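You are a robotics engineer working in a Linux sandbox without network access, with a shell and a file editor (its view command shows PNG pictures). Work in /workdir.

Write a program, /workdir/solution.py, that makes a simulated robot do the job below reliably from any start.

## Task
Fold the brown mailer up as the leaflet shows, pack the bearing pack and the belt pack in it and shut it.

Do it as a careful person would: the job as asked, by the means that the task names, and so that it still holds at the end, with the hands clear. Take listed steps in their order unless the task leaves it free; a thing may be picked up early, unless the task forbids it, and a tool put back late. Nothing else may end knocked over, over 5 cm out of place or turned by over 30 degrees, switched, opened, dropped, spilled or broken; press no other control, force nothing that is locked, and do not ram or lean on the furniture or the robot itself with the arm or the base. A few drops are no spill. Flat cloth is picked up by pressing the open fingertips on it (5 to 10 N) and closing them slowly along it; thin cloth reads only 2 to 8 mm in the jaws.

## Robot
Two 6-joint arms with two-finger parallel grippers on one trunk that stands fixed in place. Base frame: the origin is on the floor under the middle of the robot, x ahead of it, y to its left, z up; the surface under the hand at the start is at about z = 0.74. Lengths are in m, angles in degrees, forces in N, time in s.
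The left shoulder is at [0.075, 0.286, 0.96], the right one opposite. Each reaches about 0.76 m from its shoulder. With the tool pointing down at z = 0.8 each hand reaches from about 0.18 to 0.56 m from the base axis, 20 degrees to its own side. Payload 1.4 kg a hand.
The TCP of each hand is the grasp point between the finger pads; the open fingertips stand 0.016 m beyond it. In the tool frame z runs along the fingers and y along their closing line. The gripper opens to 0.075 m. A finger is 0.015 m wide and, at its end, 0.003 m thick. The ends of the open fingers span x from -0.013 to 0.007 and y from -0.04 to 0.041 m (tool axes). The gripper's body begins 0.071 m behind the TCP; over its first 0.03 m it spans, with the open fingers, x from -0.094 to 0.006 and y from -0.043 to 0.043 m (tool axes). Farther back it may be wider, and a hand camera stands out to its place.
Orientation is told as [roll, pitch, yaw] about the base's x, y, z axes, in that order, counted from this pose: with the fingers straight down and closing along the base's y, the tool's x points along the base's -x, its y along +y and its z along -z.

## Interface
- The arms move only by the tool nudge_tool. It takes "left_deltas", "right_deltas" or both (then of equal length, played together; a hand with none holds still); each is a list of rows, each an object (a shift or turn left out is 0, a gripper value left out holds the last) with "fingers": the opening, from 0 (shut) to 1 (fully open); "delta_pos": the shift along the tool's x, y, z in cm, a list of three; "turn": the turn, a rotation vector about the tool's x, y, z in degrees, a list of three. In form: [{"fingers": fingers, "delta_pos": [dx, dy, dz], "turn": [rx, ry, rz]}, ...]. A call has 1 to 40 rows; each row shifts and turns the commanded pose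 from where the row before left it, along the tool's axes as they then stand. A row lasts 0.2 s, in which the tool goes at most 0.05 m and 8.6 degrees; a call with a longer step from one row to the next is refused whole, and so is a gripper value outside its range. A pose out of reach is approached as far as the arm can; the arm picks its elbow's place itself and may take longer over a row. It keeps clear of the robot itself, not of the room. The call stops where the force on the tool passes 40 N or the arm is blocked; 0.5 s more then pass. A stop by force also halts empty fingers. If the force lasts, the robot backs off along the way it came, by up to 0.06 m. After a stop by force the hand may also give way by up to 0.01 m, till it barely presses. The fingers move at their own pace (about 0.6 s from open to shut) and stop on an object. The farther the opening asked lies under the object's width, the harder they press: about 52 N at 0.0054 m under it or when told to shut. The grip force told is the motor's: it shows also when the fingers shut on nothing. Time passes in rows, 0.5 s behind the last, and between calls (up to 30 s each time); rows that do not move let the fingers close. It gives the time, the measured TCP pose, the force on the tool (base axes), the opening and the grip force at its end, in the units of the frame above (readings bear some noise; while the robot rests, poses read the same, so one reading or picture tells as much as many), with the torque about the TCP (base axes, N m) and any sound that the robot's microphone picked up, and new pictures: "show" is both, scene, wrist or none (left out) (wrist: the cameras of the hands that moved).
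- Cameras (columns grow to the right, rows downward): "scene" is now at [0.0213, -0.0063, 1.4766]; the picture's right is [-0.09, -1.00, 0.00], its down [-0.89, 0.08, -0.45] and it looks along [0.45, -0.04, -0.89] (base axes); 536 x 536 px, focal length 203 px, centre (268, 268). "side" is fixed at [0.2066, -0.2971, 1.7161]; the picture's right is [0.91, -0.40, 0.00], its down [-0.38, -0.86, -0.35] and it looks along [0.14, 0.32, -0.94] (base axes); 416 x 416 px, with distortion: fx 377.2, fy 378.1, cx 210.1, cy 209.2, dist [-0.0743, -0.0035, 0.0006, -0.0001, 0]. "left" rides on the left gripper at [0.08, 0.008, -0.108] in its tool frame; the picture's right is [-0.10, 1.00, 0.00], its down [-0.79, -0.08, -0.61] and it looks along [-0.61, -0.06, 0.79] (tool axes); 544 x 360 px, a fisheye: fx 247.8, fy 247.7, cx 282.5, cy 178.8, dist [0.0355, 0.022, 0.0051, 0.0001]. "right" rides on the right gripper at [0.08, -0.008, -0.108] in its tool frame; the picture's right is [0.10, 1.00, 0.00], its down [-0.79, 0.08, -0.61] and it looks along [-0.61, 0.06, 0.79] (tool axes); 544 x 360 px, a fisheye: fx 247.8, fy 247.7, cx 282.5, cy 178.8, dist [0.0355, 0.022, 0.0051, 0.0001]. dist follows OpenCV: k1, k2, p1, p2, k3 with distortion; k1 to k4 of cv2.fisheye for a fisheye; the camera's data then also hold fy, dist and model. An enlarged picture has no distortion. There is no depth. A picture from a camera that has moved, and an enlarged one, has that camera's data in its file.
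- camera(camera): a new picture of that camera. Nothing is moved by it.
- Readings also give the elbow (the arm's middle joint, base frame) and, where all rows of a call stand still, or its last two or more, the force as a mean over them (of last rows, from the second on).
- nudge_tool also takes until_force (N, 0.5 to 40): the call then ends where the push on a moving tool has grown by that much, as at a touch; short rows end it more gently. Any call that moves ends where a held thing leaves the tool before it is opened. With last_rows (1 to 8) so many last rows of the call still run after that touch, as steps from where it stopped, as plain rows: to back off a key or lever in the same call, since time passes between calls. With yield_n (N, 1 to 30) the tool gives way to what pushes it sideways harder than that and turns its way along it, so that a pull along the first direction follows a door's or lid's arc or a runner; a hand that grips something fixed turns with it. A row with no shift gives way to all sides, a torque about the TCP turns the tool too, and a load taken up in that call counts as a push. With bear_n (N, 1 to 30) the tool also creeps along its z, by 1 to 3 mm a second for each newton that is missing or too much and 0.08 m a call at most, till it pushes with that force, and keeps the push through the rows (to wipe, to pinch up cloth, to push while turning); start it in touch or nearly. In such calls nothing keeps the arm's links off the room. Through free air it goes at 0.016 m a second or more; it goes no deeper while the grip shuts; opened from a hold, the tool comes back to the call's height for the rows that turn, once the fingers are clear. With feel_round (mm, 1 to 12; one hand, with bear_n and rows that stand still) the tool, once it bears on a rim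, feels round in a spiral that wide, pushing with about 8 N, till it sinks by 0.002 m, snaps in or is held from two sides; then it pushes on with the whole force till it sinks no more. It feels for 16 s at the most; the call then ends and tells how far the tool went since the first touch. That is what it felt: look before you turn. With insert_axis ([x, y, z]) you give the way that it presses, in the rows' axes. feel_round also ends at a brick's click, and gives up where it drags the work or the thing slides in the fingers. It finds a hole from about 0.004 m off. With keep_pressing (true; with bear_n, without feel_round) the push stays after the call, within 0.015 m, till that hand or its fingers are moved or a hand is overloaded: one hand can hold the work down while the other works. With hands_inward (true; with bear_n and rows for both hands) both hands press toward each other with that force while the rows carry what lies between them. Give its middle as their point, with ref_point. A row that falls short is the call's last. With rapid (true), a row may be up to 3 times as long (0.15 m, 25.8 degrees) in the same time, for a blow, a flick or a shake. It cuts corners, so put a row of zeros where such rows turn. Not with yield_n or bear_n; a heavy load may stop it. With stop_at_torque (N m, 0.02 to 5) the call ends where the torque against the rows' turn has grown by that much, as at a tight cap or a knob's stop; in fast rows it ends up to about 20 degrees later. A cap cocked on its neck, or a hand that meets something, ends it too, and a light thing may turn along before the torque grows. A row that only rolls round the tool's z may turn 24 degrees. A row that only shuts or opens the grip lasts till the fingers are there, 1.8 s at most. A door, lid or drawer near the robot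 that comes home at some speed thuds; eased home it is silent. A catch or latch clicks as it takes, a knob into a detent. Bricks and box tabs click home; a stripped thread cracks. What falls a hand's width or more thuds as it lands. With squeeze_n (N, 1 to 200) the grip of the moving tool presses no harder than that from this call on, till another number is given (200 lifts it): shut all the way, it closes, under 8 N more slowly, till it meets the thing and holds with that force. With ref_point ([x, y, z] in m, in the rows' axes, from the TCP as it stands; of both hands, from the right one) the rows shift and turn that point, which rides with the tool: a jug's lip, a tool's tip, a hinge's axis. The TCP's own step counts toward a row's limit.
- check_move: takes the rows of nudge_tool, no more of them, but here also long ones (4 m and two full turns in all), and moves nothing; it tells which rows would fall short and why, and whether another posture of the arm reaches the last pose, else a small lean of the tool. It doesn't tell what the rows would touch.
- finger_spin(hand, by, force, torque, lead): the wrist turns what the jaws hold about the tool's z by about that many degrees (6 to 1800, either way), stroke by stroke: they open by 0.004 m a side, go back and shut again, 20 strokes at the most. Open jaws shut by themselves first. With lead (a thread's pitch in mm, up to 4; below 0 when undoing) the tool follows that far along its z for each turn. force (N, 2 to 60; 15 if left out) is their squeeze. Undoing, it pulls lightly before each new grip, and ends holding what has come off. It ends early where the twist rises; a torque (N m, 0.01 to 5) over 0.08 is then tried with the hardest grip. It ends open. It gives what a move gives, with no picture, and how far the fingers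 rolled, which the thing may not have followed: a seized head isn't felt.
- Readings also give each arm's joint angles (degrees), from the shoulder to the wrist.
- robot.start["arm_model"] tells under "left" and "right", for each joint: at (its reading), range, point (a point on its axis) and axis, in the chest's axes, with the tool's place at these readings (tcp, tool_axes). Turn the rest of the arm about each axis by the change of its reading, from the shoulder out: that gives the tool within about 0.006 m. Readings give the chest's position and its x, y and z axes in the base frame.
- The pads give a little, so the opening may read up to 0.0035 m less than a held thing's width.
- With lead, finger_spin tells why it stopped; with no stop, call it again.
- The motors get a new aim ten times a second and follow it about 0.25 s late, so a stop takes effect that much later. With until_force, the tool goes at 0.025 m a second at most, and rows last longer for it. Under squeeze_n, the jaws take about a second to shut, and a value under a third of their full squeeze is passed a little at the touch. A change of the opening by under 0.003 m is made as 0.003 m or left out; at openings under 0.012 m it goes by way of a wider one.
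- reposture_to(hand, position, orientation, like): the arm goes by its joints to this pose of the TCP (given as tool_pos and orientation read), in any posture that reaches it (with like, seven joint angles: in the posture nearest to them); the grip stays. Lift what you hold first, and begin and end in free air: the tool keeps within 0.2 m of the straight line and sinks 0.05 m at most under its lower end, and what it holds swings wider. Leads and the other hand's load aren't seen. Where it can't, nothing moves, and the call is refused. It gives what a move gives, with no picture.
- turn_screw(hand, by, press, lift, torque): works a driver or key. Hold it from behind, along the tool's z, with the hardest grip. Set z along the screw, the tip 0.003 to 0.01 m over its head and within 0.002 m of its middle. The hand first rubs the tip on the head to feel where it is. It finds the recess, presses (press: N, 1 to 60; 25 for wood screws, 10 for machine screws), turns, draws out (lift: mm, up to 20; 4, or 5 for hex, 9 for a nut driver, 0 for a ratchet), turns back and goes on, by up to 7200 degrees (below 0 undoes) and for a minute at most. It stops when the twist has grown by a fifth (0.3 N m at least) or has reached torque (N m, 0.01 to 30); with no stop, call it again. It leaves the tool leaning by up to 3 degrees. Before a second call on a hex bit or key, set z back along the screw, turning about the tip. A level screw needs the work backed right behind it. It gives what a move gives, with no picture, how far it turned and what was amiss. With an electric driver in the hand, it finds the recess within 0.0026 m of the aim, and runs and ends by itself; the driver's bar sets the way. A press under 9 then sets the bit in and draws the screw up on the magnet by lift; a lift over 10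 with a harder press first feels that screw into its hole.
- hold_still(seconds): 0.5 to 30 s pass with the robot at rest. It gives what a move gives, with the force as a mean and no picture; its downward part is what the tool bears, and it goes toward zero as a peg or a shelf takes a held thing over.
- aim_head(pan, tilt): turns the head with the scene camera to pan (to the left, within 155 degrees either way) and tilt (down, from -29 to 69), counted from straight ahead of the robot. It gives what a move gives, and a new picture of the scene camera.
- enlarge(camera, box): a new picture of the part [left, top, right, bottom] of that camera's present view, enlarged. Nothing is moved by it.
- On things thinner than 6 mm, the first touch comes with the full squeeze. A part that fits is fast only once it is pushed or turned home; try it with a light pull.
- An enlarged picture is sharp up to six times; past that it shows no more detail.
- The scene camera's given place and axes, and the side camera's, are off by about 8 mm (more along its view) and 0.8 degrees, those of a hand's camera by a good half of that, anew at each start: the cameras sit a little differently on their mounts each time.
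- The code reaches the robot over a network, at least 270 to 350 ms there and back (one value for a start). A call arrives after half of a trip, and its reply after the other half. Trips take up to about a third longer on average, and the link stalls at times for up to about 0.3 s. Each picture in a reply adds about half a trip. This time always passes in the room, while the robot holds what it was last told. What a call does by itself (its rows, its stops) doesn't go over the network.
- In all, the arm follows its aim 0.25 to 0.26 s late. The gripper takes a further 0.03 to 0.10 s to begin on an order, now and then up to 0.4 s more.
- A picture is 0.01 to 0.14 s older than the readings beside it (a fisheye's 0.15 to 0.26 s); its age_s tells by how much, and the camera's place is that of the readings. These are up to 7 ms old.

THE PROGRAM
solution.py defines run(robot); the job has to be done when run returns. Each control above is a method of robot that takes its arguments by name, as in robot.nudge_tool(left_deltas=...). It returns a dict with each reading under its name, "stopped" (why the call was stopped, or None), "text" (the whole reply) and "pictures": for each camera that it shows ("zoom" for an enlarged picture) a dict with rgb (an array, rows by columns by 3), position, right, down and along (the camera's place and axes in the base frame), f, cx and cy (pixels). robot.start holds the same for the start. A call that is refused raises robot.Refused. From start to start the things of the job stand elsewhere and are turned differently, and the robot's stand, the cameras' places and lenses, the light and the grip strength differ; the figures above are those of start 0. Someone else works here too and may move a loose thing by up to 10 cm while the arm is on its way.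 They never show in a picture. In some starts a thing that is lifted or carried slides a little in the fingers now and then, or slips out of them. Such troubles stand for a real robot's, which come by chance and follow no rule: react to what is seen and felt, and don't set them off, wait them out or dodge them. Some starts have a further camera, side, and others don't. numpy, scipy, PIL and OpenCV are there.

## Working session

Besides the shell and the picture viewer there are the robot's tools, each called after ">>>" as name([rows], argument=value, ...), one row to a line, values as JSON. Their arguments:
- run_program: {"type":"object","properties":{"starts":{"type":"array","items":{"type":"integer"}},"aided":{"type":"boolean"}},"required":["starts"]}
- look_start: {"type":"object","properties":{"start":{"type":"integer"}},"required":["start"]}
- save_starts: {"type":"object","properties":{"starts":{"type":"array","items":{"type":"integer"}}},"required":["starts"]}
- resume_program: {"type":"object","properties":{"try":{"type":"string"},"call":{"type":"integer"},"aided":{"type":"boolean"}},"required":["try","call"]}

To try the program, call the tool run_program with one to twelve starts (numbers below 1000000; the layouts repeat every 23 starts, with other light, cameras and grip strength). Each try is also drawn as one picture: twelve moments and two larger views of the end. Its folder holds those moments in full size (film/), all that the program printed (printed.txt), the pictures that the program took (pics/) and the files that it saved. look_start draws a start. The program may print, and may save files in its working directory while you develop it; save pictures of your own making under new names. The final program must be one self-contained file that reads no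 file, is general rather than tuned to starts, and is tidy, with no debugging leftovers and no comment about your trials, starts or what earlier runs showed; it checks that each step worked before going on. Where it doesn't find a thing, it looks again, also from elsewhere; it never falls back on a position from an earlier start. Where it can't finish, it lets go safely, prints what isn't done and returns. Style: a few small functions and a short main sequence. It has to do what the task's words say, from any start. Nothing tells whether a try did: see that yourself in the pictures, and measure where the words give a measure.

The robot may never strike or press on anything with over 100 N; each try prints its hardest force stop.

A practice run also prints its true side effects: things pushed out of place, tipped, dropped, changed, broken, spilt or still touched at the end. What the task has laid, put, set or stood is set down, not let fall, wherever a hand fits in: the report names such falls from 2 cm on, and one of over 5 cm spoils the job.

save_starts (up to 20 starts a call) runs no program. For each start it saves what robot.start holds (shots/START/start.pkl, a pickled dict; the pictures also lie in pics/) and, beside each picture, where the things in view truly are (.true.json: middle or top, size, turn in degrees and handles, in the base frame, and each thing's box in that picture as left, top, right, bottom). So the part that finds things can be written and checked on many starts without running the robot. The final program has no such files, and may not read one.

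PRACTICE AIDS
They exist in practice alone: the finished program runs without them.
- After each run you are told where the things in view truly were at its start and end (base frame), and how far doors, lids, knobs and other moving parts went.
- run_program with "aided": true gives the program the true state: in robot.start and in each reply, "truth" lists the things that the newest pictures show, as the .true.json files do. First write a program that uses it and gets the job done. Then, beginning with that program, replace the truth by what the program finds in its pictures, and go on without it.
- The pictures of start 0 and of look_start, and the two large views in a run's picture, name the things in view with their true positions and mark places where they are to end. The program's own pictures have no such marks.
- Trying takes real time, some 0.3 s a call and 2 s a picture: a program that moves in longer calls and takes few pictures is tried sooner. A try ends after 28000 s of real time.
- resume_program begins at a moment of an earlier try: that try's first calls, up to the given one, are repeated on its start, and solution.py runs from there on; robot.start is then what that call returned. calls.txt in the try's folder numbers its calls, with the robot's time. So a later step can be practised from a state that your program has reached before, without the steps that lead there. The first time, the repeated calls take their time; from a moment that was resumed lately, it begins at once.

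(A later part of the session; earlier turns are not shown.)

>>> run_program(starts=[46,48,53,56,61,66,67,54,55,62,63,64], aided=true)

```text
start 46: the program ran to its end; ended at 520 s after 191 calls; force stops 0; side effects: none; picture: runs/092_start46/film.png
truly, at the start (base frame, m): brown mailer middle [0.391, -0.078, 0.741], turned -73.0 degrees; bearing pack middle [0.341, 0.198, 0.748], turned -30.0 degrees; brown mailer inside top [0.395, -0.077, 0.743], turned -73.0 degrees; belt pack middle [0.318, -0.303, 0.748], turned -83.0 degrees; brown mailer right front ear middle [0.347, -0.205, 0.741], turned to -0.0 degrees (shut 90.0, open 0.0); brown mailer left front ear middle [0.283, 0.001, 0.741], turned to -0.0 degrees (shut 90.0, open 0.0); brown mailer left wall top middle [0.347, 0.065, 0.741], turned to 0.0 degrees (shut 90.0, open 0.0); brown mailer left inner wall middle [0.337, 0.095, 0.741], turned to 0.0 degrees (shut 90.0, open 0.0); brown mailer left outer wall middle [0.356, 0.034, 0.741], turned to -0.0 degrees (shut 90.0, open 0.0); brown mailer right outer wall middle [0.426, -0.19, 0.741], turned to -0.0 degrees (shut 90.0, open 0.0); brown mailer right wall top middle [0.436, -0.221, 0.741], turned to 0.0 degrees (shut 90.0, open 0.0); brown mailer right inner wall middle [0.445, -0.252, 0.741], turned to 0.0 degrees (shut 90.0, open 0.0); brown mailer front wall middle [0.314, -0.102, 0.741], turned to 0.0 degrees (shut 90.0, open 0.0); brown mailer left back ear middle [0.436, 0.049, 0.741], turned to 0.0 degrees (shut 90.0, open 0.0); brown mailer right back ear middle [0.5, -0.157, 0.741], turned to 0.0 degrees (shut 90.0, open 0.0); brown mailer back wall middle [0.469, -0.054, 0.741], turned to -0.0 degrees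 (shut 90.0, open 0.0)
truly, at the end (base frame, m): brown mailer middle [0.388, 0.076, 0.742], turned -88.0 degrees; bearing pack middle [0.318, 0.395, 0.748], turned -51.0 degrees; brown mailer inside top [0.392, 0.077, 0.743], turned -88.0 degrees; belt pack middle [0.284, -0.377, 0.748], turned -88.0 degrees; brown mailer left front ear middle [0.317, 0.18, 0.766], turned to -22.6 degrees (shut 90.0, open 0.0); brown mailer left inner wall middle [0.382, 0.258, 0.742], turned to 0.0 degrees (shut 90.0, open 0.0); brown mailer left wall top middle [0.383, 0.226, 0.742], turned to -0.1 degrees (shut 90.0, open 0.0); brown mailer left outer wall middle [0.384, 0.194, 0.742], turned to 0.6 degrees (shut 90.0, open 0.0); brown mailer left lid wing middle [0.456, 0.177, 0.821], turned to 1.2 degrees (shut 90.0, open 0.0); silicone sock middle [0.323, 0.498, 0.75], turned -90.0 degrees; brown mailer front wall middle [0.329, 0.074, 0.769], turned to 75.2 degrees (shut 90.0, open 0.0); brown mailer tuck flap middle [0.438, 0.078, 0.889], turned to -40.8 degrees (shut 90.0, open 0.0); brown mailer left back ear middle [0.459, 0.187, 0.758], turned to -0.9 degrees (shut 90.0, open 0.0); brown mailer right inner wall middle [0.395, -0.105, 0.742], turned to 0.4 degrees (shut 90.0, open 0.0); brown mailer right front ear middle [0.324, -0.032, 0.766], turned to -23.2 degrees (shut 90.0, open 0.0); brown mailer right wall top middle [0.394, -0.073, 0.741], turned to 0.1 degrees (shut 90.0, open 0.0)
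truly, parts that move: brown mailer right front ear turns from 90 (shut) to 0 (open) degrees: -0 at the start, -31.6 to 0.2 on the way, -23.2 at the end; brown mailer left front ear turns from 90 (shut) to 0 (open) degrees: -0 at the start, -31.6 to -0 on the way, -22.6 at the end; brown mailer left wall top turns from 90 (shut) to 0 (open) degrees: 0 at the start, -0.1 to 0 on the way, -0.1 at the end; brown mailer left inner wall turns from 90 (shut) to 0 (open) degrees: 0 at the start, 0 to 0.1 on the way, 0 at the end; brown mailer left outer wall turns from 90 (shut) to 0 (open) degrees: -0 at the start, -0 to 1.2 on the way, 0.6 at the end; brown mailer right outer wall turns from 90 (shut) to 0 (open) degrees: -0 at the start, -2 to 0.7 on the way, -0.2 at the end; brown mailer right wall top turns from 90 (shut) to 0 (open) degrees: 0 at the start, -0.5 to 0.5 on the way, 0.1 at the end; brown mailer right inner wall turns from 90 (shut) to 0 (open) degrees: 0 at the start, 0 to 1 on the way, 0.4 at the end

start 48: the program ran to its end; ended at 1141 s after 427 calls; force stops 0; side effects: spares box flap is still touched; spares box left side is still touched; picture: runs/092_start48/film.png
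truly, at the start (base frame, m): brown mailer middle [0.408, -0.084, 0.741], turned 6.0 degrees; bearing pack middle [0.33, 0.266, 0.748], turned -138.0 degrees; brown mailer inside top [0.407, -0.08, 0.743], turned 6.0 degrees; belt pack middle [0.476, -0.312, 0.748], turned 55.0 degrees; brown mailer left lid wing middle [0.293, 0.067, 0.741], turned to 0.0 degrees (shut 90.0, open 0.0); brown mailer lid middle [0.391, 0.077, 0.741], turned to -0.0 degrees (shut 90.0, open 0.0); brown mailer tuck flap middle [0.382, 0.152, 0.741], turned to -0.0 degrees (shut 90.0, open 0.0); brown mailer left back ear middle [0.292, -0.016, 0.741], turned to 0.0 degrees (shut 90.0, open 0.0); brown mailer front wall middle [0.417, -0.165, 0.741], turned to 0.0 degrees (shut 90.0, open 0.0); brown mailer back wall middle [0.399, -0.003, 0.741], turned to -0.0 degrees (shut 90.0, open 0.0); brown mailer left front ear middle [0.309, -0.175, 0.741], turned to -0.0 degrees (shut 90.0, open 0.0); brown mailer right lid wing middle [0.488, 0.088, 0.741], turned to 0.0 degrees (shut 90.0, open 0.0); brown mailer right front ear middle [0.524, -0.152, 0.741], turned to -0.0 degrees (shut 90.0, open 0.0); brown mailer left outer wall middle [0.291, -0.096, 0.741], turned to -0.0 degrees (shut 90.0, open 0.0); brown mailer left wall top middle [0.259, -0.1, 0.741], turned to -0.0 degrees (shut 90.0, open 0.0); brown mailer right back ear middle [0.507, 0.007, 0.741], turned to 0.0 degrees (shut 90.0, open 0.0)
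truly, at the end (base frame, m): brown mailer middle [0.247, 0.319, 0.763], turned -2.0 degrees; bearing pack middle [0.216, 0.319, 0.779], turned -90.0 degrees; brown mailer inside top [0.247, 0.323, 0.764], turned -2.0 degrees; belt pack middle [0.28, 0.327, 0.767], turned 90.0 degrees; brown mailer tuck flap middle [0.276, 0.306, 0.923], turned to -36.2 degrees (shut 90.0, open 0.0); brown mailer lid middle [0.265, 0.339, 0.859], turned to 38.2 degrees (shut 90.0, open 0.0); brown mailer left lid wing middle [0.191, 0.325, 0.86], turned to 102.8 degrees (shut 90.0, open 0.0); brown mailer right lid wing middle [0.333, 0.32, 0.834], turned to 102.9 degrees (shut 90.0, open 0.0); brown mailer left wall top middle [0.173, 0.321, 0.836], turned to 81.8 degrees (shut 90.0, open 0.0); brown mailer front wall middle [0.25, 0.267, 0.791], turned to 90.5 degrees (shut 90.0, open 0.0); brown mailer left inner wall middle [0.172, 0.321, 0.808], turned to 97.4 degrees (shut 90.0, open 0.0); brown mailer right wall top middle [0.341, 0.316, 0.805], turned to 80.6 degrees (shut 90.0, open 0.0); brown mailer left outer wall middle [0.165, 0.321, 0.808], turned to 89.6 degrees (shut 90.0, open 0.0); brown mailer left front ear middle [0.167, 0.292, 0.805], turned to 89.5 degrees (shut 90.0, open 0.0); brown mailer back wall middle [0.254, 0.371, 0.792], turned to 90.4 degrees (shut 90.0, open 0.0); brown mailer left back ear middle [0.169, 0.351, 0.805], turned to 89.5 degrees (shut 90.0, open 0.0)
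truly, parts that move: brown mailer left lid wing turns from 90 (shut) to 0 (open) degrees: 0 at the start, 0 to 172 on the way, 102.8 at the end; brown mailer lid turns from 90 (shut) to 0 (open) degrees: -0 at the start, -6.1 to 88.7 on the way, 38.2 at the end; brown mailer tuck flap turns from 90 (shut) to 0 (open) degrees: -0 at the start, -39.3 to 74.9 on the way, -36.2 at the end; brown mailer left back ear turns from 90 (shut) to 0 (open) degrees: 0 at the start, -37 to 146.2 on the way, 89.5 at the end; brown mailer front wall turns from 90 (shut) to 0 (open) degrees: 0 at the start, 0 to 147.9 on the way, 90.5 at the end; brown mailer back wall turns from 90 (shut) to 0 (open) degrees: -0 at the start, -0 to 152 on the way, 90.4 at the end; brown mailer left front ear turns from 90 (shut) to 0 (open) degrees: -0 at the start, -28.3 to 164.8 on the way, 89.5 at the end; brown mailer right lid wing turns from 90 (shut) to 0 (open) degrees: 0 at the start, 0 to 172 on the way, 102.9 at the end

start 53: the program ran to its end; ended at 1154 s after 426 calls; force stops 0; side effects: none; picture: runs/092_start53/film.png
truly, at the start (base frame, m): brown mailer middle [0.447, -0.163, 0.741], turned 14.0 degrees; bearing pack middle [0.36, 0.166, 0.748], turned -154.0 degrees; brown mailer inside top [0.446, -0.159, 0.743], turned 14.0 degrees; belt pack middle [0.377, -0.353, 0.748], turned 61.0 degrees; brown mailer left wall top middle [0.302, -0.2, 0.741], turned to 0.0 degrees (shut 90.0, open 0.0); brown mailer left inner wall middle [0.271, -0.207, 0.741], turned to 0.0 degrees (shut 90.0, open 0.0); brown mailer left front ear middle [0.362, -0.267, 0.741], turned to -0.0 degrees (shut 90.0, open 0.0); brown mailer left outer wall middle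 [0.333, -0.192, 0.741], turned to -0.0 degrees (shut 90.0, open 0.0); brown mailer left lid wing middle [0.312, -0.03, 0.741], turned to 0.0 degrees (shut 90.0, open 0.0); brown mailer tuck flap middle [0.389, 0.067, 0.741], turned to -0.0 degrees (shut 90.0, open 0.0); brown mailer left back ear middle [0.323, -0.112, 0.741], turned to 0.0 degrees (shut 90.0, open 0.0); brown mailer lid middle [0.408, -0.006, 0.741], turned to -0.0 degrees (shut 90.0, open 0.0); brown mailer front wall middle [0.467, -0.242, 0.741], turned to 0.0 degrees (shut 90.0, open 0.0); brown mailer back wall middle [0.427, -0.084, 0.741], turned to -0.0 degrees (shut 90.0, open 0.0); brown mailer right lid wing middle [0.503, 0.018, 0.741], turned to 0.0 degrees (shut 90.0, open 0.0); brown mailer right front ear middle [0.571, -0.214, 0.741], turned to -0.0 degrees (shut 90.0, open 0.0)
truly, at the end (base frame, m): brown mailer middle [0.357, 0.043, 0.741], turned -106.0 degrees; bearing pack middle [0.37, 0.069, 0.751], turned 166.0 degrees; belt pack middle [0.349, 0.009, 0.751], turned -16.0 degrees; brown mailer tuck flap middle [0.302, 0.059, 0.858], turned to 37.2 degrees (shut 90.0, open 0.0); silicone sock middle [0.323, 0.448, 0.75], turned -90.0 degrees; brown mailer left lid wing middle [0.375, 0.114, 0.813], turned to 102.9 degrees (shut 90.0, open 0.0); brown mailer left front ear middle [0.353, 0.133, 0.769], turned to 89.5 degrees (shut 90.0, open 0.0); brown mailer left wall top middle [0.381, 0.125, 0.8], turned to 84.8 degrees (shut 90.0, open 0.0); brown mailer left outer wall middle [0.382, 0.128, 0.771], turned to 89.5 degrees (shut 90.0, open 0.0); brown mailer left inner wall middle [0.38, 0.122, 0.772], turned to 94.5 degrees (shut 90.0, open 0.0); brown mailer front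 wall middle [0.307, 0.058, 0.77], turned to 90.6 degrees (shut 90.0, open 0.0); brown mailer left back ear middle [0.408, 0.117, 0.769], turned to 89.5 degrees (shut 90.0, open 0.0); brown mailer lid middle [0.366, 0.041, 0.829], turned to 53.1 degrees (shut 90.0, open 0.0); brown mailer right wall top middle [0.333, -0.038, 0.8], turned to 81.0 degrees (shut 90.0, open 0.0); brown mailer right lid wing middle [0.334, -0.025, 0.813], turned to 102.9 degrees (shut 90.0, open 0.0); brown mailer right outer wall middle [0.332, -0.042, 0.771], turned to 89.6 degrees (shut 90.0, open 0.0)
truly, parts that move: brown mailer left wall top turns from 90 (shut) to 0 (open) degrees: 0 at the start, -0.4 to 98.9 on the way, 84.8 at the end; brown mailer left inner wall turns from 90 (shut) to 0 (open) degrees: 0 at the start, 0 to 101 on the way, 94.5 at the end; brown mailer left front ear turns from 90 (shut) to 0 (open) degrees: -0 at the start, -32.5 to 162.1 on the way, 89.5 at the end; brown mailer left outer wall turns from 90 (shut) to 0 (open) degrees: -0 at the start, -0 to 90.4 on the way, 89.5 at the end; brown mailer left lid wing turns from 90 (shut) to 0 (open) degrees: 0 at the start, 0 to 172 on the way, 102.9 at the end; brown mailer tuck flap turns from 90 (shut) to 0 (open) degrees: -0 at the start, -1.7 to 84.2 on the way, 37.2 at the end; brown mailer left back ear turns from 90 (shut) to 0 (open) degrees: 0 at the start, -41.7 to 155 on the way, 89.5 at the end; brown mailer lid turns from 90 (shut) to 0 (open) degrees: -0 at the start, -10.3 to 86.8 on the way, 53.1 at the end

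start 56: the program ran to its end; ended at 831 s after 314 calls; force stops 0; side effects: none; picture: runs/092_start56/film.png
truly, at the start (base frame, m): brown mailer middle [0.444, -0.062, 0.741], turned 40.0 degrees; bearing pack middle [0.404, 0.257, 0.748], turned 52.0 degrees; brown mailer inside top [0.441, -0.059, 0.743], turned 40.0 degrees; belt pack middle [0.467, -0.286, 0.748], turned -92.0 degrees; brown mailer tuck flap middle [0.291, 0.12, 0.741], turned to -0.0 degrees (shut 90.0, open 0.0); brown mailer left wall top middle [0.329, -0.159, 0.741], turned to 0.0 degrees (shut 90.0, open 0.0); brown mailer left inner wall middle [0.305, -0.179, 0.741], turned to 0.0 degrees (shut 90.0, open 0.0); brown mailer left outer wall middle [0.354, -0.138, 0.741], turned to -0.0 degrees (shut 90.0, open 0.0); brown mailer left front ear middle [0.413, -0.193, 0.741], turned to -0.0 degrees (shut 90.0, open 0.0); brown mailer lid middle [0.34, 0.061, 0.741], turned to -0.0 degrees (shut 90.0, open 0.0); brown mailer right lid wing middle [0.414, 0.125, 0.741], turned to 0.0 degrees (shut 90.0, open 0.0); brown mailer left back ear middle [0.31, -0.07, 0.741], turned to 0.0 degrees (shut 90.0, open 0.0); brown mailer left lid wing middle [0.265, -0.002, 0.741], turned to 0.0 degrees (shut 90.0, open 0.0); brown mailer back wall middle [0.391, 0.001, 0.741], turned to -0.0 degrees (shut 90.0, open 0.0); brown mailer front wall middle [0.496, -0.124, 0.741], turned to 0.0 degrees (shut 90.0, open 0.0); brown mailer right back ear middle [0.475, 0.069, 0.741], turned to 0.0 degrees (shut 90.0, open 0.0)
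truly, at the end (base frame, m): brown mailer middle [0.396, 0.064, 0.741], turned -89.0 degrees; bearing pack middle [0.405, 0.399, 0.748], turned -53.0 degrees; brown mailer inside top [0.4, 0.064, 0.743], turned -89.0 degrees; belt pack middle [0.632, -0.351, 0.748], turned -73.0 degrees; brown mailer left wall top middle [0.394, 0.149, 0.8], turned to 80.9 degrees (shut 90.0, open 0.0); brown mailer left front ear middle [0.365, 0.148, 0.769], turned to 89.5 degrees (shut 90.0, open 0.0); brown mailer left lid wing middle [0.448, 0.163, 0.851], turned to -0.0 degrees (shut 90.0, open 0.0); brown mailer left outer wall middle [0.394, 0.152, 0.771], turned to 89.6 degrees (shut 90.0, open 0.0); brown mailer left inner wall middle [0.394, 0.145, 0.772], turned to 98.3 degrees (shut 90.0, open 0.0); brown mailer left back ear middle [0.424, 0.149, 0.769], turned to 89.5 degrees (shut 90.0, open 0.0); silicone sock middle [0.373, 0.498, 0.75], turned -90.0 degrees; brown mailer front wall middle [0.345, 0.062, 0.77], turned to 91.3 degrees (shut 90.0, open 0.0); brown mailer tuck flap middle [0.453, 0.065, 0.927], turned to 0.7 degrees (shut 90.0, open 0.0); brown mailer lid middle [0.451, 0.065, 0.85], turned to -1.1 degrees (shut 90.0, open 0.0); brown mailer right wall top middle [0.398, -0.022, 0.8], turned to 81.1 degrees (shut 90.0, open 0.0); brown mailer right front ear middle [0.37, -0.022, 0.769], turned to 89.5 degrees (shut 90.0, open 0.0)
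truly, parts that move: brown mailer tuck flap turns from 90 (shut) to 0 (open) degrees: -0 at the start, -0 to 1.3 on the way, 0.7 at the end; brown mailer left wall top turns from 90 (shut) to 0 (open) degrees: 0 at the start, -0.7 to 98.3 on the way, 80.9 at the end; brown mailer left inner wall turns from 90 (shut) to 0 (open) degrees: 0 at the start, 0 to 110.5 on the way, 98.3 at the end; brown mailer left outer wall turns from 90 (shut) to 0 (open) degrees: -0 at the start, -0.1 to 90.3 on the way, 89.6 at the end; brown mailer left front ear turns from 90 (shut) to 0 (open) degrees: -0 at the start, -28.1 to 158.9 on the way, 89.5 at the end; brown mailer lid turns from 90 (shut) to 0 (open) degrees: -0 at the start, -6.3 to 13.6 on the way, -1.1 at the end; brown mailer right lid wing turns from 90 (shut) to 0 (open) degrees: 0 at the start, 0 to 0.2 on the way, -0 at the end; brown mailer left back ear turns from 90 (shut) to 0 (open) degrees: 0 at the start, -50.3 to 156.3 on the way, 89.5 at the end

start 61: the program ran to its end; ended at 447 s after 184 calls; force stops 0; side effects: none; picture: runs/092_start61/film.png
truly, at the start (base frame, m): brown mailer middle [0.461, -0.093, 0.741], turned -68.0 degrees; bearing pack middle [0.519, 0.192, 0.748], turned -160.0 degrees; brown mailer inside top [0.465, -0.092, 0.743], turned -68.0 degrees; belt pack middle [0.437, -0.353, 0.748], turned -17.0 degrees; silicone sock middle [0.423, 0.448, 0.75], turned -90.0 degrees; brown mailer right front ear middle [0.427, -0.223, 0.741], turned to -0.0 degrees (shut 90.0, open 0.0); brown mailer front wall middle [0.386, -0.123, 0.741], turned to 0.0 degrees (shut 90.0, open 0.0); brown mailer right outer wall middle [0.505, -0.202, 0.741],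 turned to -0.0 degrees (shut 90.0, open 0.0); brown mailer right wall top middle [0.516, -0.232, 0.741], turned to 0.0 degrees (shut 90.0, open 0.0); brown mailer right inner wall middle [0.528, -0.262, 0.741], turned to 0.0 degrees (shut 90.0, open 0.0); brown mailer left front ear middle [0.347, -0.022, 0.741], turned to -0.0 degrees (shut 90.0, open 0.0); brown mailer right back ear middle [0.575, -0.164, 0.741], turned to 0.0 degrees (shut 90.0, open 0.0); brown mailer left outer wall middle [0.418, 0.016, 0.741], turned to -0.0 degrees (shut 90.0, open 0.0); brown mailer back wall middle [0.537, -0.063, 0.741], turned to -0.0 degrees (shut 90.0, open 0.0); brown mailer left wall top middle [0.406, 0.046, 0.741], turned to 0.0 degrees (shut 90.0, open 0.0); scrap tray middle [0.663, 0.318, 0.751], turned -90.0 degrees
truly, at the end (base frame, m): brown mailer middle [0.311, -0.279, 0.741], turned -123.0 degrees; bearing pack middle [0.382, 0.393, 0.748], turned -165.0 degrees; brown mailer inside top [0.314, -0.281, 0.743], turned -123.0 degrees; belt pack middle [0.41, -0.407, 0.748], turned -85.0 degrees; brown mailer right front ear middle [0.197, -0.331, 0.767], turned to -24.2 degrees (shut 90.0, open 0.0); brown mailer front wall middle [0.263, -0.247, 0.77], turned to 80.5 degrees (shut 90.0, open 0.0); brown mailer right outer wall middle [0.246, -0.377, 0.742], turned to 0.1 degrees (shut 90.0, open 0.0); brown mailer right wall top middle [0.229, -0.404, 0.742], turned to 1.1 degrees (shut 90.0, open 0.0); brown mailer right inner wall middle [0.211, -0.43, 0.743], turned to 1.2 degrees (shut 90.0, open 0.0); brown mailer right back ear middle [0.317, -0.412, 0.752], turned to 0.7 degrees (shut 90.0, open 0.0); brown mailer left front ear middle [0.311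, -0.154, 0.767], turned to -32.0 degrees (shut 90.0, open 0.0); brown mailer back wall middle [0.377, -0.323, 0.753], turned to 22.5 degrees (shut 90.0, open 0.0); brown mailer right lid wing middle [0.381, -0.443, 0.792], turned to 0.3 degrees (shut 90.0, open 0.0); brown mailer lid middle [0.435, -0.361, 0.792], turned to 10.8 degrees (shut 90.0, open 0.0); brown mailer left outer wall middle [0.376, -0.181, 0.742], turned to 0.1 degrees (shut 90.0, open 0.0); brown mailer left back ear middle [0.435, -0.232, 0.753], turned to 1.2 degrees (shut 90.0, open 0.0)
truly, parts that move: brown mailer right front ear turns from 90 (shut) to 0 (open) degrees: -0 at the start, -35.1 to -0 on the way, -24.2 at the end; brown mailer front wall turns from 90 (shut) to 0 (open) degrees: 0 at the start, 0 to 149.8 on the way, 80.5 at the end; brown mailer right outer wall turns from 90 (shut) to 0 (open) degrees: -0 at the start, -0.1 to 4.3 on the way, 0.1 at the end; brown mailer right wall top turns from 90 (shut) to 0 (open) degrees: 0 at the start, -0.2 to 2.3 on the way, 1.1 at the end; brown mailer right inner wall turns from 90 (shut) to 0 (open) degrees: 0 at the start, 0 to 1.9 on the way, 1.2 at the end; brown mailer left front ear turns from 90 (shut) to 0 (open) degrees: -0 at the start, -35.1 to 0.3 on the way, -32 at the end; brown mailer right back ear turns from 90 (shut) to 0 (open) degrees: 0 at the start, 0 to 0.7 on the way, 0.7 at the end; brown mailer left outer wall turns from 90 (shut) to 0 (open) degrees: -0 at the start, -0.1 to 1.1 on the way, 0.1 at the end

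start 66: the program ran to its end; ended at 160 s after 83 calls; force stops 0; side effects: none; picture: runs/092_start66/film.png
truly, at the start (base frame, m): brown mailer middle [0.434, 0.018, 0.741], turned 148.0 degrees; bearing pack middle [0.382, 0.278, 0.748], turned 38.0 degrees; brown mailer inside top [0.432, 0.015, 0.743], turned 148.0 degrees; belt pack middle [0.385, -0.311, 0.748], turned -22.0 degrees; brown mailer right wall top middle [0.306, 0.097, 0.741], turned to 0.0 degrees (shut 90.0, open 0.0); brown mailer right inner wall middle [0.279, 0.113, 0.741], turned to 0.0 degrees (shut 90.0, open 0.0); brown mailer right outer wall middle [0.334, 0.08, 0.741], turned to -0.0 degrees (shut 90.0, open 0.0); brown mailer right front ear middle [0.384, 0.143, 0.741], turned to -0.0 degrees (shut 90.0, open 0.0); brown mailer right back ear middle [0.3, 0.007, 0.741], turned to 0.0 degrees (shut 90.0, open 0.0); brown mailer tuck flap middle [0.309, -0.184, 0.741], turned to -0.0 degrees (shut 90.0, open 0.0); brown mailer lid middle [0.349, -0.119, 0.741], turned to -0.0 degrees (shut 90.0, open 0.0); brown mailer right lid wing middle [0.265, -0.068, 0.741], turned to 0.0 degrees (shut 90.0, open 0.0); brown mailer back wall middle [0.391, -0.051, 0.741], turned to -0.0 degrees (shut 90.0, open 0.0); brown mailer front wall middle [0.477, 0.087, 0.741], turned to 0.0 degrees (shut 90.0, open 0.0); brown mailer left lid wing middle [0.432, -0.171, 0.741], turned to 0.0 degrees (shut 90.0, open 0.0); brown mailer left back ear middle [0.484, -0.107, 0.741], turned to 0.0 degrees (shut 90.0, open 0.0)
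truly, at the end (base frame, m): brown mailer middle [0.279, 0.081, 0.742], turned 169.0 degrees; bearing pack middle [0.372, 0.383, 0.748], turned 14.0 degrees; brown mailer inside top [0.278, 0.077, 0.743], turned 169.0 degrees; belt pack middle [0.283, -0.341, 0.748], turned -81.0 degrees; brown mailer right front ear middle [0.188, 0.18, 0.742], turned to 0.1 degrees (shut 90.0, open 0.0); brown mailer tuck flap middle [0.234, -0.152, 0.742], turned to 0.0 degrees (shut 90.0, open 0.0); brown mailer front wall middle [0.294, 0.161, 0.742], turned to 0.0 degrees (shut 90.0, open 0.0); silicone sock middle [0.273, 0.498, 0.75], turned -90.0 degrees; brown mailer right outer wall middle [0.163, 0.103, 0.741], turned to -0.0 degrees (shut 90.0, open 0.0); brown mailer right wall top middle [0.131, 0.109, 0.741], turned to -0.0 degrees (shut 90.0, open 0.0); brown mailer right inner wall middle [0.1, 0.115, 0.741], turned to 0.0 degrees (shut 90.0, open 0.0); brown mailer lid middle [0.248, -0.078, 0.741], turned to 0.0 degrees (shut 90.0, open 0.0); brown mailer left lid wing middle [0.345, -0.096, 0.742], turned to 0.1 degrees (shut 90.0, open 0.0); brown mailer left front ear middle [0.4, 0.139, 0.742], turned to 0.1 degrees (shut 90.0, open 0.0); brown mailer right lid wing middle [0.152, -0.06, 0.742], turned to 0.1 degrees (shut 90.0, open 0.0); brown mailer right back ear middle [0.158, 0.023, 0.742], turned to 0.1 degrees (shut 90.0, open 0.0)
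truly, parts that move: brown mailer right wall top turns from 90 (shut) to 0 (open) degrees: 0 at the start, 0 to 0 on the way, -0 at the end; brown mailer right inner wall turns from 90 (shut) to 0 (open) degrees: 0 at the start, 0 to 0 on the way, 0 at the end; brown mailer right outer wall turns from 90 (shut) to 0 (open) degrees: -0 at the start, -0 to -0 on the way, -0 at the end; brown mailer right front ear turns from 90 (shut) to 0 (open) degrees: -0 at the start, -0 to 0.1 on the way, 0.1 at the end; brown mailer right back ear turns from 90 (shut) to 0 (open) degrees: 0 at the start, 0 to 0.2 on the way, 0.1 at the end; brown mailer tuck flap turns from 90 (shut) to 0 (open) degrees: -0 at the start, -0 to -0 on the way, 0 at the end; brown mailer lid turns from 90 (shut) to 0 (open) degrees: -0 at the start, -0 to -0 on the way, 0 at the end; brown mailer right lid wing turns from 90 (shut) to 0 (open) degrees: 0 at the start, 0 to 0.1 on the way, 0.1 at the end

start 67: the program ran to its end; ended at 989 s after 371 calls; force stops 0; side effects: none; picture: runs/092_start67/film.png
truly, at the start (base frame, m): brown mailer middle [0.459, 0.015, 0.741], turned -99.0 degrees; bearing pack middle [0.484, 0.314, 0.748], turned -34.0 degrees; brown mailer inside top [0.463, 0.014, 0.743], turned -99.0 degrees; belt pack middle [0.551, -0.329, 0.748], turned 99.0 degrees; brown mailer right front ear middle [0.363, -0.079, 0.741], turned to -0.0 degrees (shut 90.0, open 0.0); brown mailer right inner wall middle [0.43, -0.165, 0.741], turned to 0.0 degrees (shut 90.0, open 0.0); brown mailer right wall top middle [0.435, -0.133, 0.741], turned to 0.0 degrees (shut 90.0, open 0.0); brown mailer right outer wall middle [0.44, -0.101, 0.741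], turned to -0.0 degrees (shut 90.0, open 0.0); silicone sock middle [0.423, 0.498, 0.75], turned -90.0 degrees; brown mailer front wall middle [0.379, 0.028, 0.741], turned to 0.0 degrees (shut 90.0, open 0.0); brown mailer right back ear middle [0.521, -0.105, 0.741], turned to 0.0 degrees (shut 90.0, open 0.0); brown mailer back wall middle [0.54, 0.002, 0.741], turned to -0.0 degrees (shut 90.0, open 0.0); brown mailer left front ear middle [0.398, 0.134, 0.741], turned to -0.0 degrees (shut 90.0, open 0.0); brown mailer right lid wing middle [0.603, -0.108, 0.741], turned to 0.0 degrees (shut 90.0, open 0.0); brown mailer left outer wall middle [0.478, 0.131, 0.741], turned to -0.0 degrees (shut 90.0, open 0.0); brown mailer lid middle [0.619, -0.011, 0.741], turned to -0.0 degrees (shut 90.0, open 0.0)
truly, at the end (base frame, m): brown mailer middle [0.389, 0.044, 0.741], turned -94.0 degrees; bearing pack middle [0.509, 0.408, 0.748], turned 83.0 degrees; brown mailer inside top [0.393, 0.044, 0.743], turned -94.0 degrees; belt pack middle [0.551, -0.329, 0.748], turned 99.0 degrees; brown mailer left front ear middle [0.361, 0.134, 0.773], turned to 83.8 degrees (shut 90.0, open 0.0); brown mailer left inner wall middle [0.402, 0.225, 0.742], turned to 0.0 degrees (shut 90.0, open 0.0); brown mailer left wall top middle [0.4, 0.193, 0.742], turned to 0.1 degrees (shut 90.0, open 0.0); brown mailer left outer wall middle [0.397, 0.161, 0.742], turned to 0.2 degrees (shut 90.0, open 0.0); brown mailer left lid wing middle [0.465, 0.137, 0.85], turned to -0.2 degrees (shut 90.0, open 0.0); brown mailer right wall top middle [0.38, -0.08, 0.791], turned to 42.1 degrees (shut 90.0, open 0.0); brown mailer left back ear middle [0.429, 0.13, 0.772], turned to 80.0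 degrees (shut 90.0, open 0.0); brown mailer front wall middle [0.332, 0.048, 0.77], turned to 79.9 degrees (shut 90.0, open 0.0); brown mailer right inner wall middle [0.382, -0.052, 0.802], turned to 70.1 degrees (shut 90.0, open 0.0); brown mailer right front ear middle [0.348, -0.04, 0.773], turned to 86.2 degrees (shut 90.0, open 0.0); brown mailer right outer wall middle [0.381, -0.062, 0.764], turned to 51.6 degrees (shut 90.0, open 0.0); brown mailer right lid wing middle [0.451, -0.059, 0.85], turned to -0.1 degrees (shut 90.0, open 0.0)
truly, parts that move: brown mailer right front ear turns from 90 (shut) to 0 (open) degrees: -0 at the start, -28.2 to 163.9 on the way, 86.2 at the end; brown mailer right inner wall turns from 90 (shut) to 0 (open) degrees: 0 at the start, 0 to 119 on the way, 70.1 at the end; brown mailer right wall top turns from 90 (shut) to 0 (open) degrees: 0 at the start, -0.6 to 77.7 on the way, 42.1 at the end; brown mailer right outer wall turns from 90 (shut) to 0 (open) degrees: -0 at the start, -0.1 to 90.4 on the way, 51.6 at the end; brown mailer front wall turns from 90 (shut) to 0 (open) degrees: 0 at the start, 0 to 147.9 on the way, 79.9 at the end; brown mailer right back ear turns from 90 (shut) to 0 (open) degrees: 0 at the start, -31.9 to 150.6 on the way, 85.7 at the end; brown mailer back wall turns from 90 (shut) to 0 (open) degrees: -0 at the start, -0.2 to 150.5 on the way, 82.6 at the end; brown mailer left front ear turns from 90 (shut) to 0 (open) degrees: -0 at the start, -28.2 to 160.9 on the way, 83.8 at the end

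start 54: the program ran to its end; ended at 1011 s after 392 calls; force stops 0; side effects: none; picture: runs/092_start54/film.png
truly, at the start (base frame, m): brown mailer middle [0.375, -0.084, 0.741], turned -139.0 degrees; bearing pack middle [0.406, 0.165, 0.748], turned -35.0 degrees; brown mailer inside top [0.377, -0.087, 0.743], turned -139.0 degrees; belt pack middle [0.375, -0.39, 0.748], turned 88.0 degrees; silicone sock middle [0.273, 0.448, 0.75], turned -90.0 degrees; brown mailer right back ear middle [0.345, -0.215, 0.741], turned to 0.0 degrees (shut 90.0, open 0.0); brown mailer right wall top middle [0.261, -0.182, 0.741], turned to 0.0 degrees (shut 90.0, open 0.0); brown mailer right outer wall middle [0.286, -0.161, 0.741], turned to -0.0 degrees (shut 90.0, open 0.0); brown mailer right inner wall middle [0.237, -0.203, 0.741], turned to 0.0 degrees (shut 90.0, open 0.0); brown mailer right lid wing middle [0.406, -0.271, 0.741], turned to 0.0 degrees (shut 90.0, open 0.0); brown mailer back wall middle [0.428, -0.146, 0.741], turned to -0.0 degrees (shut 90.0, open 0.0); brown mailer right front ear middle [0.241, -0.094, 0.741], turned to -0.0 degrees (shut 90.0, open 0.0); brown mailer lid middle [0.48, -0.207, 0.741], turned to -0.0 degrees (shut 90.0, open 0.0); brown mailer front wall middle [0.322, -0.023, 0.741], turned to 0.0 degrees (shut 90.0, open 0.0); brown mailer tuck flap middle [0.53, -0.264, 0.741], turned to -0.0 degrees (shut 90.0, open 0.0); scrap tray middle [0.513, 0.318, 0.751], turned -90.0 degrees
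truly, at the end (base frame, m): brown mailer middle [0.376, -0.07, 0.741], turned -88.0 degrees; bearing pack middle [0.38, 0.331, 0.748], turned -65.0 degrees; brown mailer inside top [0.38, -0.07, 0.743], turned -88.0 degrees; belt pack middle [0.563, -0.417, 0.748], turned 97.0 degrees; brown mailer right wall top middle [0.381, -0.199, 0.786], turned to 48.9 degrees (shut 90.0, open 0.0); brown mailer right inner wall middle [0.38, -0.172, 0.798], turned to 67.6 degrees (shut 90.0, open 0.0); brown mailer right front ear middle [0.344, -0.16, 0.773], turned to 80.1 degrees (shut 90.0, open 0.0); silicone sock middle [0.273, 0.448, 0.75], turned -90.0 degrees; brown mailer right outer wall middle [0.38, -0.179, 0.762], turned to 44.6 degrees (shut 90.0, open 0.0); brown mailer right lid wing middle [0.448, -0.166, 0.85], turned to 0.8 degrees (shut 90.0, open 0.0); brown mailer right back ear middle [0.413, -0.159, 0.772], turned to 78.1 degrees (shut 90.0, open 0.0); brown mailer front wall middle [0.319, -0.072, 0.77], turned to 80.0 degrees (shut 90.0, open 0.0); brown mailer left inner wall middle [0.37, 0.111, 0.742], turned to -0.1 degrees (shut 90.0, open 0.0); brown mailer tuck flap middle [0.456, -0.067, 0.925], turned to 0.4 degrees (shut 90.0, open 0.0); brown mailer lid middle [0.444, -0.068, 0.849], turned to -1.4 degrees (shut 90.0, open 0.0); brown mailer left wall top middle [0.371, 0.08, 0.742], turned to 0.1 degrees (shut 90.0, open 0.0)
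truly, parts that move: brown mailer right back ear turns from 90 (shut) to 0 (open) degrees: 0 at the start, -35.7 to 147.1 on the way, 78.1 at the end; brown mailer right wall top turns from 90 (shut) to 0 (open) degrees: 0 at the start, -0.6 to 90.9 on the way, 48.9 at the end; brown mailer right outer wall turns from 90 (shut) to 0 (open) degrees: -0 at the start, -0 to 90.5 on the way, 44.6 at the end; brown mailer right inner wall turns from 90 (shut) to 0 (open) degrees: 0 at the start, 0 to 120.9 on the way, 67.6 at the end; brown mailer right lid wing turns from 90 (shut) to 0 (open) degrees: 0 at the start, 0 to 2.2 on the way, 0.8 at the end; brown mailer back wall turns from 90 (shut) to 0 (open) degrees: -0 at the start, -0 to 151.8 on the way, 82.4 at the end; brown mailer right front ear turns from 90 (shut) to 0 (open) degrees: -0 at the start, -28.9 to 163.6 on the way, 80.1 at the end; brown mailer lid turns from 90 (shut) to 0 (open) degrees: -0 at the start, -10.8 to 12.7 on the way, -1.4 at the end

start 55: the program ran to its end; ended at 1223 s after 463 calls; force stops 0; side effects: none; picture: runs/092_start55/film.png
truly, at the start (base frame, m): brown mailer middle [0.417, -0.083, 0.741], turned -117.0 degrees; bearing pack middle [0.398, 0.228, 0.748], turned 30.0 degrees; brown mailer inside top [0.42, -0.085, 0.743], turned -117.0 degrees; belt pack middle [0.336, -0.34, 0.748], turned -109.0 degrees; brown mailer left front ear middle [0.394, 0.05, 0.741], turned to -0.0 degrees (shut 90.0, open 0.0); brown mailer front wall middle [0.344, -0.046, 0.741], turned to 0.0 degrees (shut 90.0, open 0.0); brown mailer right inner wall middle [0.334, -0.244, 0.741], turned to 0.0 degrees (shut 90.0, open 0.0); brown mailer left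 outer wall middle [0.47, 0.022, 0.741], turned to -0.0 degrees (shut 90.0, open 0.0); brown mailer right wall top middle [0.348, -0.216, 0.741], turned to 0.0 degrees (shut 90.0, open 0.0); brown mailer left wall top middle [0.485, 0.051, 0.741], turned to 0.0 degrees (shut 90.0, open 0.0); brown mailer right outer wall middle [0.363, -0.187, 0.741], turned to -0.0 degrees (shut 90.0, open 0.0); brown mailer left inner wall middle [0.499, 0.079, 0.741], turned to 0.0 degrees (shut 90.0, open 0.0); brown mailer right front ear middle [0.296, -0.142, 0.741], turned to -0.0 degrees (shut 90.0, open 0.0); brown mailer right back ear middle [0.439, -0.215, 0.741], turned to 0.0 degrees (shut 90.0, open 0.0); brown mailer left back ear middle [0.537, -0.023, 0.741], turned to 0.0 degrees (shut 90.0, open 0.0); brown mailer right lid wing middle [0.516, -0.244, 0.741], turned to 0.0 degrees (shut 90.0, open 0.0)
truly, at the end (base frame, m): brown mailer middle [0.43, -0.088, 0.741], turned -85.0 degrees; bearing pack middle [0.429, -0.06, 0.751], turned 4.0 degrees; brown mailer inside top [0.434, -0.087, 0.743], turned -85.0 degrees; belt pack middle [0.431, -0.117, 0.751], turned 5.0 degrees; silicone sock middle [0.323, 0.448, 0.75], turned -90.0 degrees; brown mailer right front ear middle [0.408, -0.175, 0.769], turned to 89.5 degrees (shut 90.0, open 0.0); brown mailer right wall top middle [0.437, -0.173, 0.8], turned to 78.7 degrees (shut 90.0, open 0.0); brown mailer right lid wing middle [0.466, -0.157, 0.85], turned to 103.4 degrees (shut 90.0, open 0.0); brown mailer right outer wall middle [0.437, -0.176, 0.771], turned to 89.6 degrees (shut 90.0, open 0.0); brown mailer right inner wall middle [0.437, -0.169, 0.772], turned to 100.5 degrees (shut 90.0, open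 0.0); brown mailer front wall middle [0.378, -0.092, 0.77], turned to 90.4 degrees (shut 90.0, open 0.0); brown mailer tuck flap middle [0.464, -0.085, 0.921], turned to 37.0 degrees (shut 90.0, open 0.0); brown mailer right back ear middle [0.466, -0.17, 0.769], turned to 89.5 degrees (shut 90.0, open 0.0); brown mailer lid middle [0.481, -0.083, 0.85], turned to 1.1 degrees (shut 90.0, open 0.0); brown mailer left lid wing middle [0.454, -0.012, 0.85], turned to 101.2 degrees (shut 90.0, open 0.0); brown mailer back wall middle [0.482, -0.083, 0.771], turned to 90.2 degrees (shut 90.0, open 0.0)
truly, parts that move: brown mailer left front ear turns from 90 (shut) to 0 (open) degrees: -0 at the start, -30.7 to 159.5 on the way, 89.5 at the end; brown mailer front wall turns from 90 (shut) to 0 (open) degrees: 0 at the start, 0 to 148.6 on the way, 90.4 at the end; brown mailer right inner wall turns from 90 (shut) to 0 (open) degrees: 0 at the start, 0 to 114.7 on the way, 100.5 at the end; brown mailer left outer wall turns from 90 (shut) to 0 (open) degrees: -0 at the start, -0 to 90.4 on the way, 89.6 at the end; brown mailer right wall top turns from 90 (shut) to 0 (open) degrees: 0 at the start, -0.7 to 86.2 on the way, 78.7 at the end; brown mailer left wall top turns from 90 (shut) to 0 (open) degrees: 0 at the start, 0 to 99.4 on the way, 81.2 at the end; brown mailer right outer wall turns from 90 (shut) to 0 (open) degrees: -0 at the start, -0 to 90.4 on the way, 89.6 at the end; brown mailer left inner wall turns from 90 (shut) to 0 (open) degrees: 0 at the start, 0 to 108.5 on the way, 98 at the end

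start 62: the program ran to its end; ended at 1033 s after 362 calls; force stops 0; side effects: none; picture: runs/092_start62/film.png
truly, at the start (base frame, m): brown mailer middle [0.468, -0.029, 0.741], turned -171.0 degrees; bearing pack middle [0.586, 0.131, 0.748], turned 158.0 degrees; brown mailer inside top [0.469, -0.033, 0.743], turned -171.0 degrees; belt pack middle [0.429, -0.389, 0.748], turned 138.0 degrees; brown mailer right lid wing middle [0.398, -0.205, 0.741], turned to 0.0 degrees (shut 90.0, open 0.0); brown mailer right back ear middle [0.375, -0.126, 0.741], turned to 0.0 degrees (shut 90.0, open 0.0); silicone sock middle [0.373, 0.448, 0.75], turned -90.0 degrees; brown mailer right wall top middle [0.321, -0.054, 0.741], turned to -0.0 degrees (shut 90.0, open 0.0); brown mailer right inner wall middle [0.289, -0.059, 0.741], turned to -0.0 degrees (shut 90.0, open 0.0); brown mailer right outer wall middle [0.353, -0.048, 0.741], turned to -0.0 degrees (shut 90.0, open 0.0); brown mailer lid middle [0.495, -0.189, 0.741], turned to -0.0 degrees (shut 90.0, open 0.0); brown mailer back wall middle [0.482, -0.11, 0.741], turned to -0.0 degrees (shut 90.0, open 0.0); brown mailer tuck flap middle [0.507, -0.264, 0.741], turned to -0.0 degrees (shut 90.0, open 0.0); brown mailer right front ear middle [0.349, 0.032, 0.741], turned to -0.0 degrees (shut 90.0, open 0.0); brown mailer left lid wing middle [0.591, -0.173, 0.741], turned to 0.0 degrees (shut 90.0, open 0.0); brown mailer left back ear middle [0.588, -0.091, 0.741], turned to 0.0 degrees (shut 90.0, open 0.0)
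truly, at the end (base frame, m): brown mailer middle [0.362, 0.044, 0.741], turned -95.0 degrees; bearing pack middle [0.375, 0.077, 0.751], turned 176.0 degrees; brown mailer inside top [0.366, 0.044, 0.743], turned -95.0 degrees; belt pack middle [0.358, 0.016, 0.751], turned 173.0 degrees; brown mailer left wall top middle [0.369, 0.129, 0.8], turned to 84.8 degrees (shut 90.0, open 0.0); brown mailer left front ear middle [0.339, 0.132, 0.769], turned to 89.4 degrees (shut 90.0, open 0.0); brown mailer left outer wall middle [0.37, 0.132, 0.771], turned to 89.5 degrees (shut 90.0, open 0.0); brown mailer left inner wall middle [0.369, 0.125, 0.772], turned to 94.4 degrees (shut 90.0, open 0.0); silicone sock middle [0.373, 0.448, 0.75], turned -90.0 degrees; brown mailer left lid wing middle [0.369, 0.116, 0.777], turned to 103.2 degrees (shut 90.0, open 0.0); brown mailer left back ear middle [0.398, 0.126, 0.769], turned to 89.5 degrees (shut 90.0, open 0.0); brown mailer front wall middle [0.309, 0.049, 0.77], turned to 89.3 degrees (shut 90.0, open 0.0); brown mailer tuck flap middle [0.312, 0.049, 0.769], turned to 88.0 degrees (shut 90.0, open 0.0); brown mailer lid middle [0.362, 0.044, 0.797], turned to 91.5 degrees (shut 90.0, open 0.0); brown mailer right wall top middle [0.354, -0.041, 0.8], turned to 81.7 degrees (shut 90.0, open 0.0); brown mailer right front ear middle [0.325, -0.038, 0.769], turned to 89.5 degrees (shut 90.0, open 0.0)
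truly, parts that move: brown mailer right lid wing turns from 90 (shut) to 0 (open) degrees: 0 at the start, 0 to 172 on the way, 103.1 at the end; brown mailer right back ear turns from 90 (shut) to 0 (open) degrees: 0 at the start, -52.3 to 153.3 on the way, 89.5 at the end; brown mailer right wall top turns from 90 (shut) to 0 (open) degrees: -0 at the start, -0.3 to 98.3 on the way, 81.7 at the end; brown mailer right inner wall turns from 90 (shut) to 0 (open) degrees: -0 at the start, -0.1 to 110.4 on the way, 97.5 at the end; brown mailer right outer wall turns from 90 (shut) to 0 (open) degrees: -0 at the start, -0 to 90.1 on the way, 89.6 at the end; brown mailer lid turns from 90 (shut) to 0 (open) degrees: -0 at the start, -9.8 to 91.5 on the way, 91.5 at the end; brown mailer back wall turns from 90 (shut) to 0 (open) degrees: -0 at the start, -0 to 156.5 on the way, 91.1 at the end; brown mailer tuck flap turns from 90 (shut) to 0 (open) degrees: -0 at the start, -0.2 to 115.4 on the way, 88 at the end

start 63: the program ran to its end; ended at 1086 s after 393 calls; force stops 0; side effects: none; picture: runs/092_start63/film.png
truly, at the start (base frame, m): brown mailer middle [0.395, -0.019, 0.741], turned -61.0 degrees; bearing pack middle [0.494, 0.239, 0.748], turned -109.0 degrees; brown mailer inside top [0.398, -0.017, 0.743], turned -61.0 degrees; belt pack middle [0.464, -0.289, 0.748], turned -62.0 degrees; brown mailer left wall top middle [0.322, 0.112, 0.741], turned to 0.0 degrees (shut 90.0, open 0.0); brown mailer left outer wall middle [0.338, 0.084, 0.741], turned to -0.0 degrees (shut 90.0, open 0.0); brown mailer left inner wall middle [0.307, 0.14, 0.741], turned to 0.0 degrees (shut 90.0, open 0.0); brown mailer left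 front ear middle [0.272, 0.037, 0.741], turned to -0.0 degrees (shut 90.0, open 0.0); brown mailer left back ear middle [0.412, 0.115, 0.741], turned to 0.0 degrees (shut 90.0, open 0.0); brown mailer right front ear middle [0.377, -0.152, 0.741], turned to -0.0 degrees (shut 90.0, open 0.0); brown mailer front wall middle [0.324, -0.058, 0.741], turned to 0.0 degrees (shut 90.0, open 0.0); brown mailer back wall middle [0.466, 0.021, 0.741], turned to -0.0 degrees (shut 90.0, open 0.0); brown mailer left lid wing middle [0.489, 0.146, 0.741], turned to 0.0 degrees (shut 90.0, open 0.0); brown mailer right outer wall middle [0.452, -0.121, 0.741], turned to -0.0 degrees (shut 90.0, open 0.0); brown mailer right wall top middle [0.467, -0.15, 0.741], turned to 0.0 degrees (shut 90.0, open 0.0); brown mailer lid middle [0.536, 0.06, 0.741], turned to -0.0 degrees (shut 90.0, open 0.0)
truly, at the end (base frame, m): brown mailer middle [0.363, 0.05, 0.741], turned -81.0 degrees; bearing pack middle [0.358, 0.082, 0.751], turned -171.0 degrees; brown mailer inside top [0.367, 0.05, 0.743], turned -81.0 degrees; belt pack middle [0.374, 0.025, 0.751], turned 6.0 degrees; brown mailer left wall top middle [0.35, 0.134, 0.8], turned to 81.9 degrees (shut 90.0, open 0.0); brown mailer left front ear middle [0.321, 0.129, 0.769], turned to 89.5 degrees (shut 90.0, open 0.0); brown mailer left outer wall middle [0.35, 0.137, 0.771], turned to 89.6 degrees (shut 90.0, open 0.0); brown mailer left inner wall middle [0.351, 0.13, 0.772], turned to 97.4 degrees (shut 90.0, open 0.0); brown mailer left lid wing middle [0.353, 0.121, 0.777], turned to 103.2 degrees (shut 90.0, open 0.0); brown mailer left back ear middle [0.379, 0.138, 0.769], turned to 89.5 degrees (shut 90.0, open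 0.0); silicone sock middle [0.373, 0.498, 0.75], turned -90.0 degrees; brown mailer lid middle [0.364, 0.05, 0.797], turned to 91.5 degrees (shut 90.0, open 0.0); brown mailer front wall middle [0.311, 0.042, 0.77], turned to 89.2 degrees (shut 90.0, open 0.0); brown mailer tuck flap middle [0.314, 0.042, 0.769], turned to 88.1 degrees (shut 90.0, open 0.0); brown mailer right wall top middle [0.377, -0.035, 0.8], turned to 79.6 degrees (shut 90.0, open 0.0); brown mailer right outer wall middle [0.377, -0.038, 0.771], turned to 89.6 degrees (shut 90.0, open 0.0)
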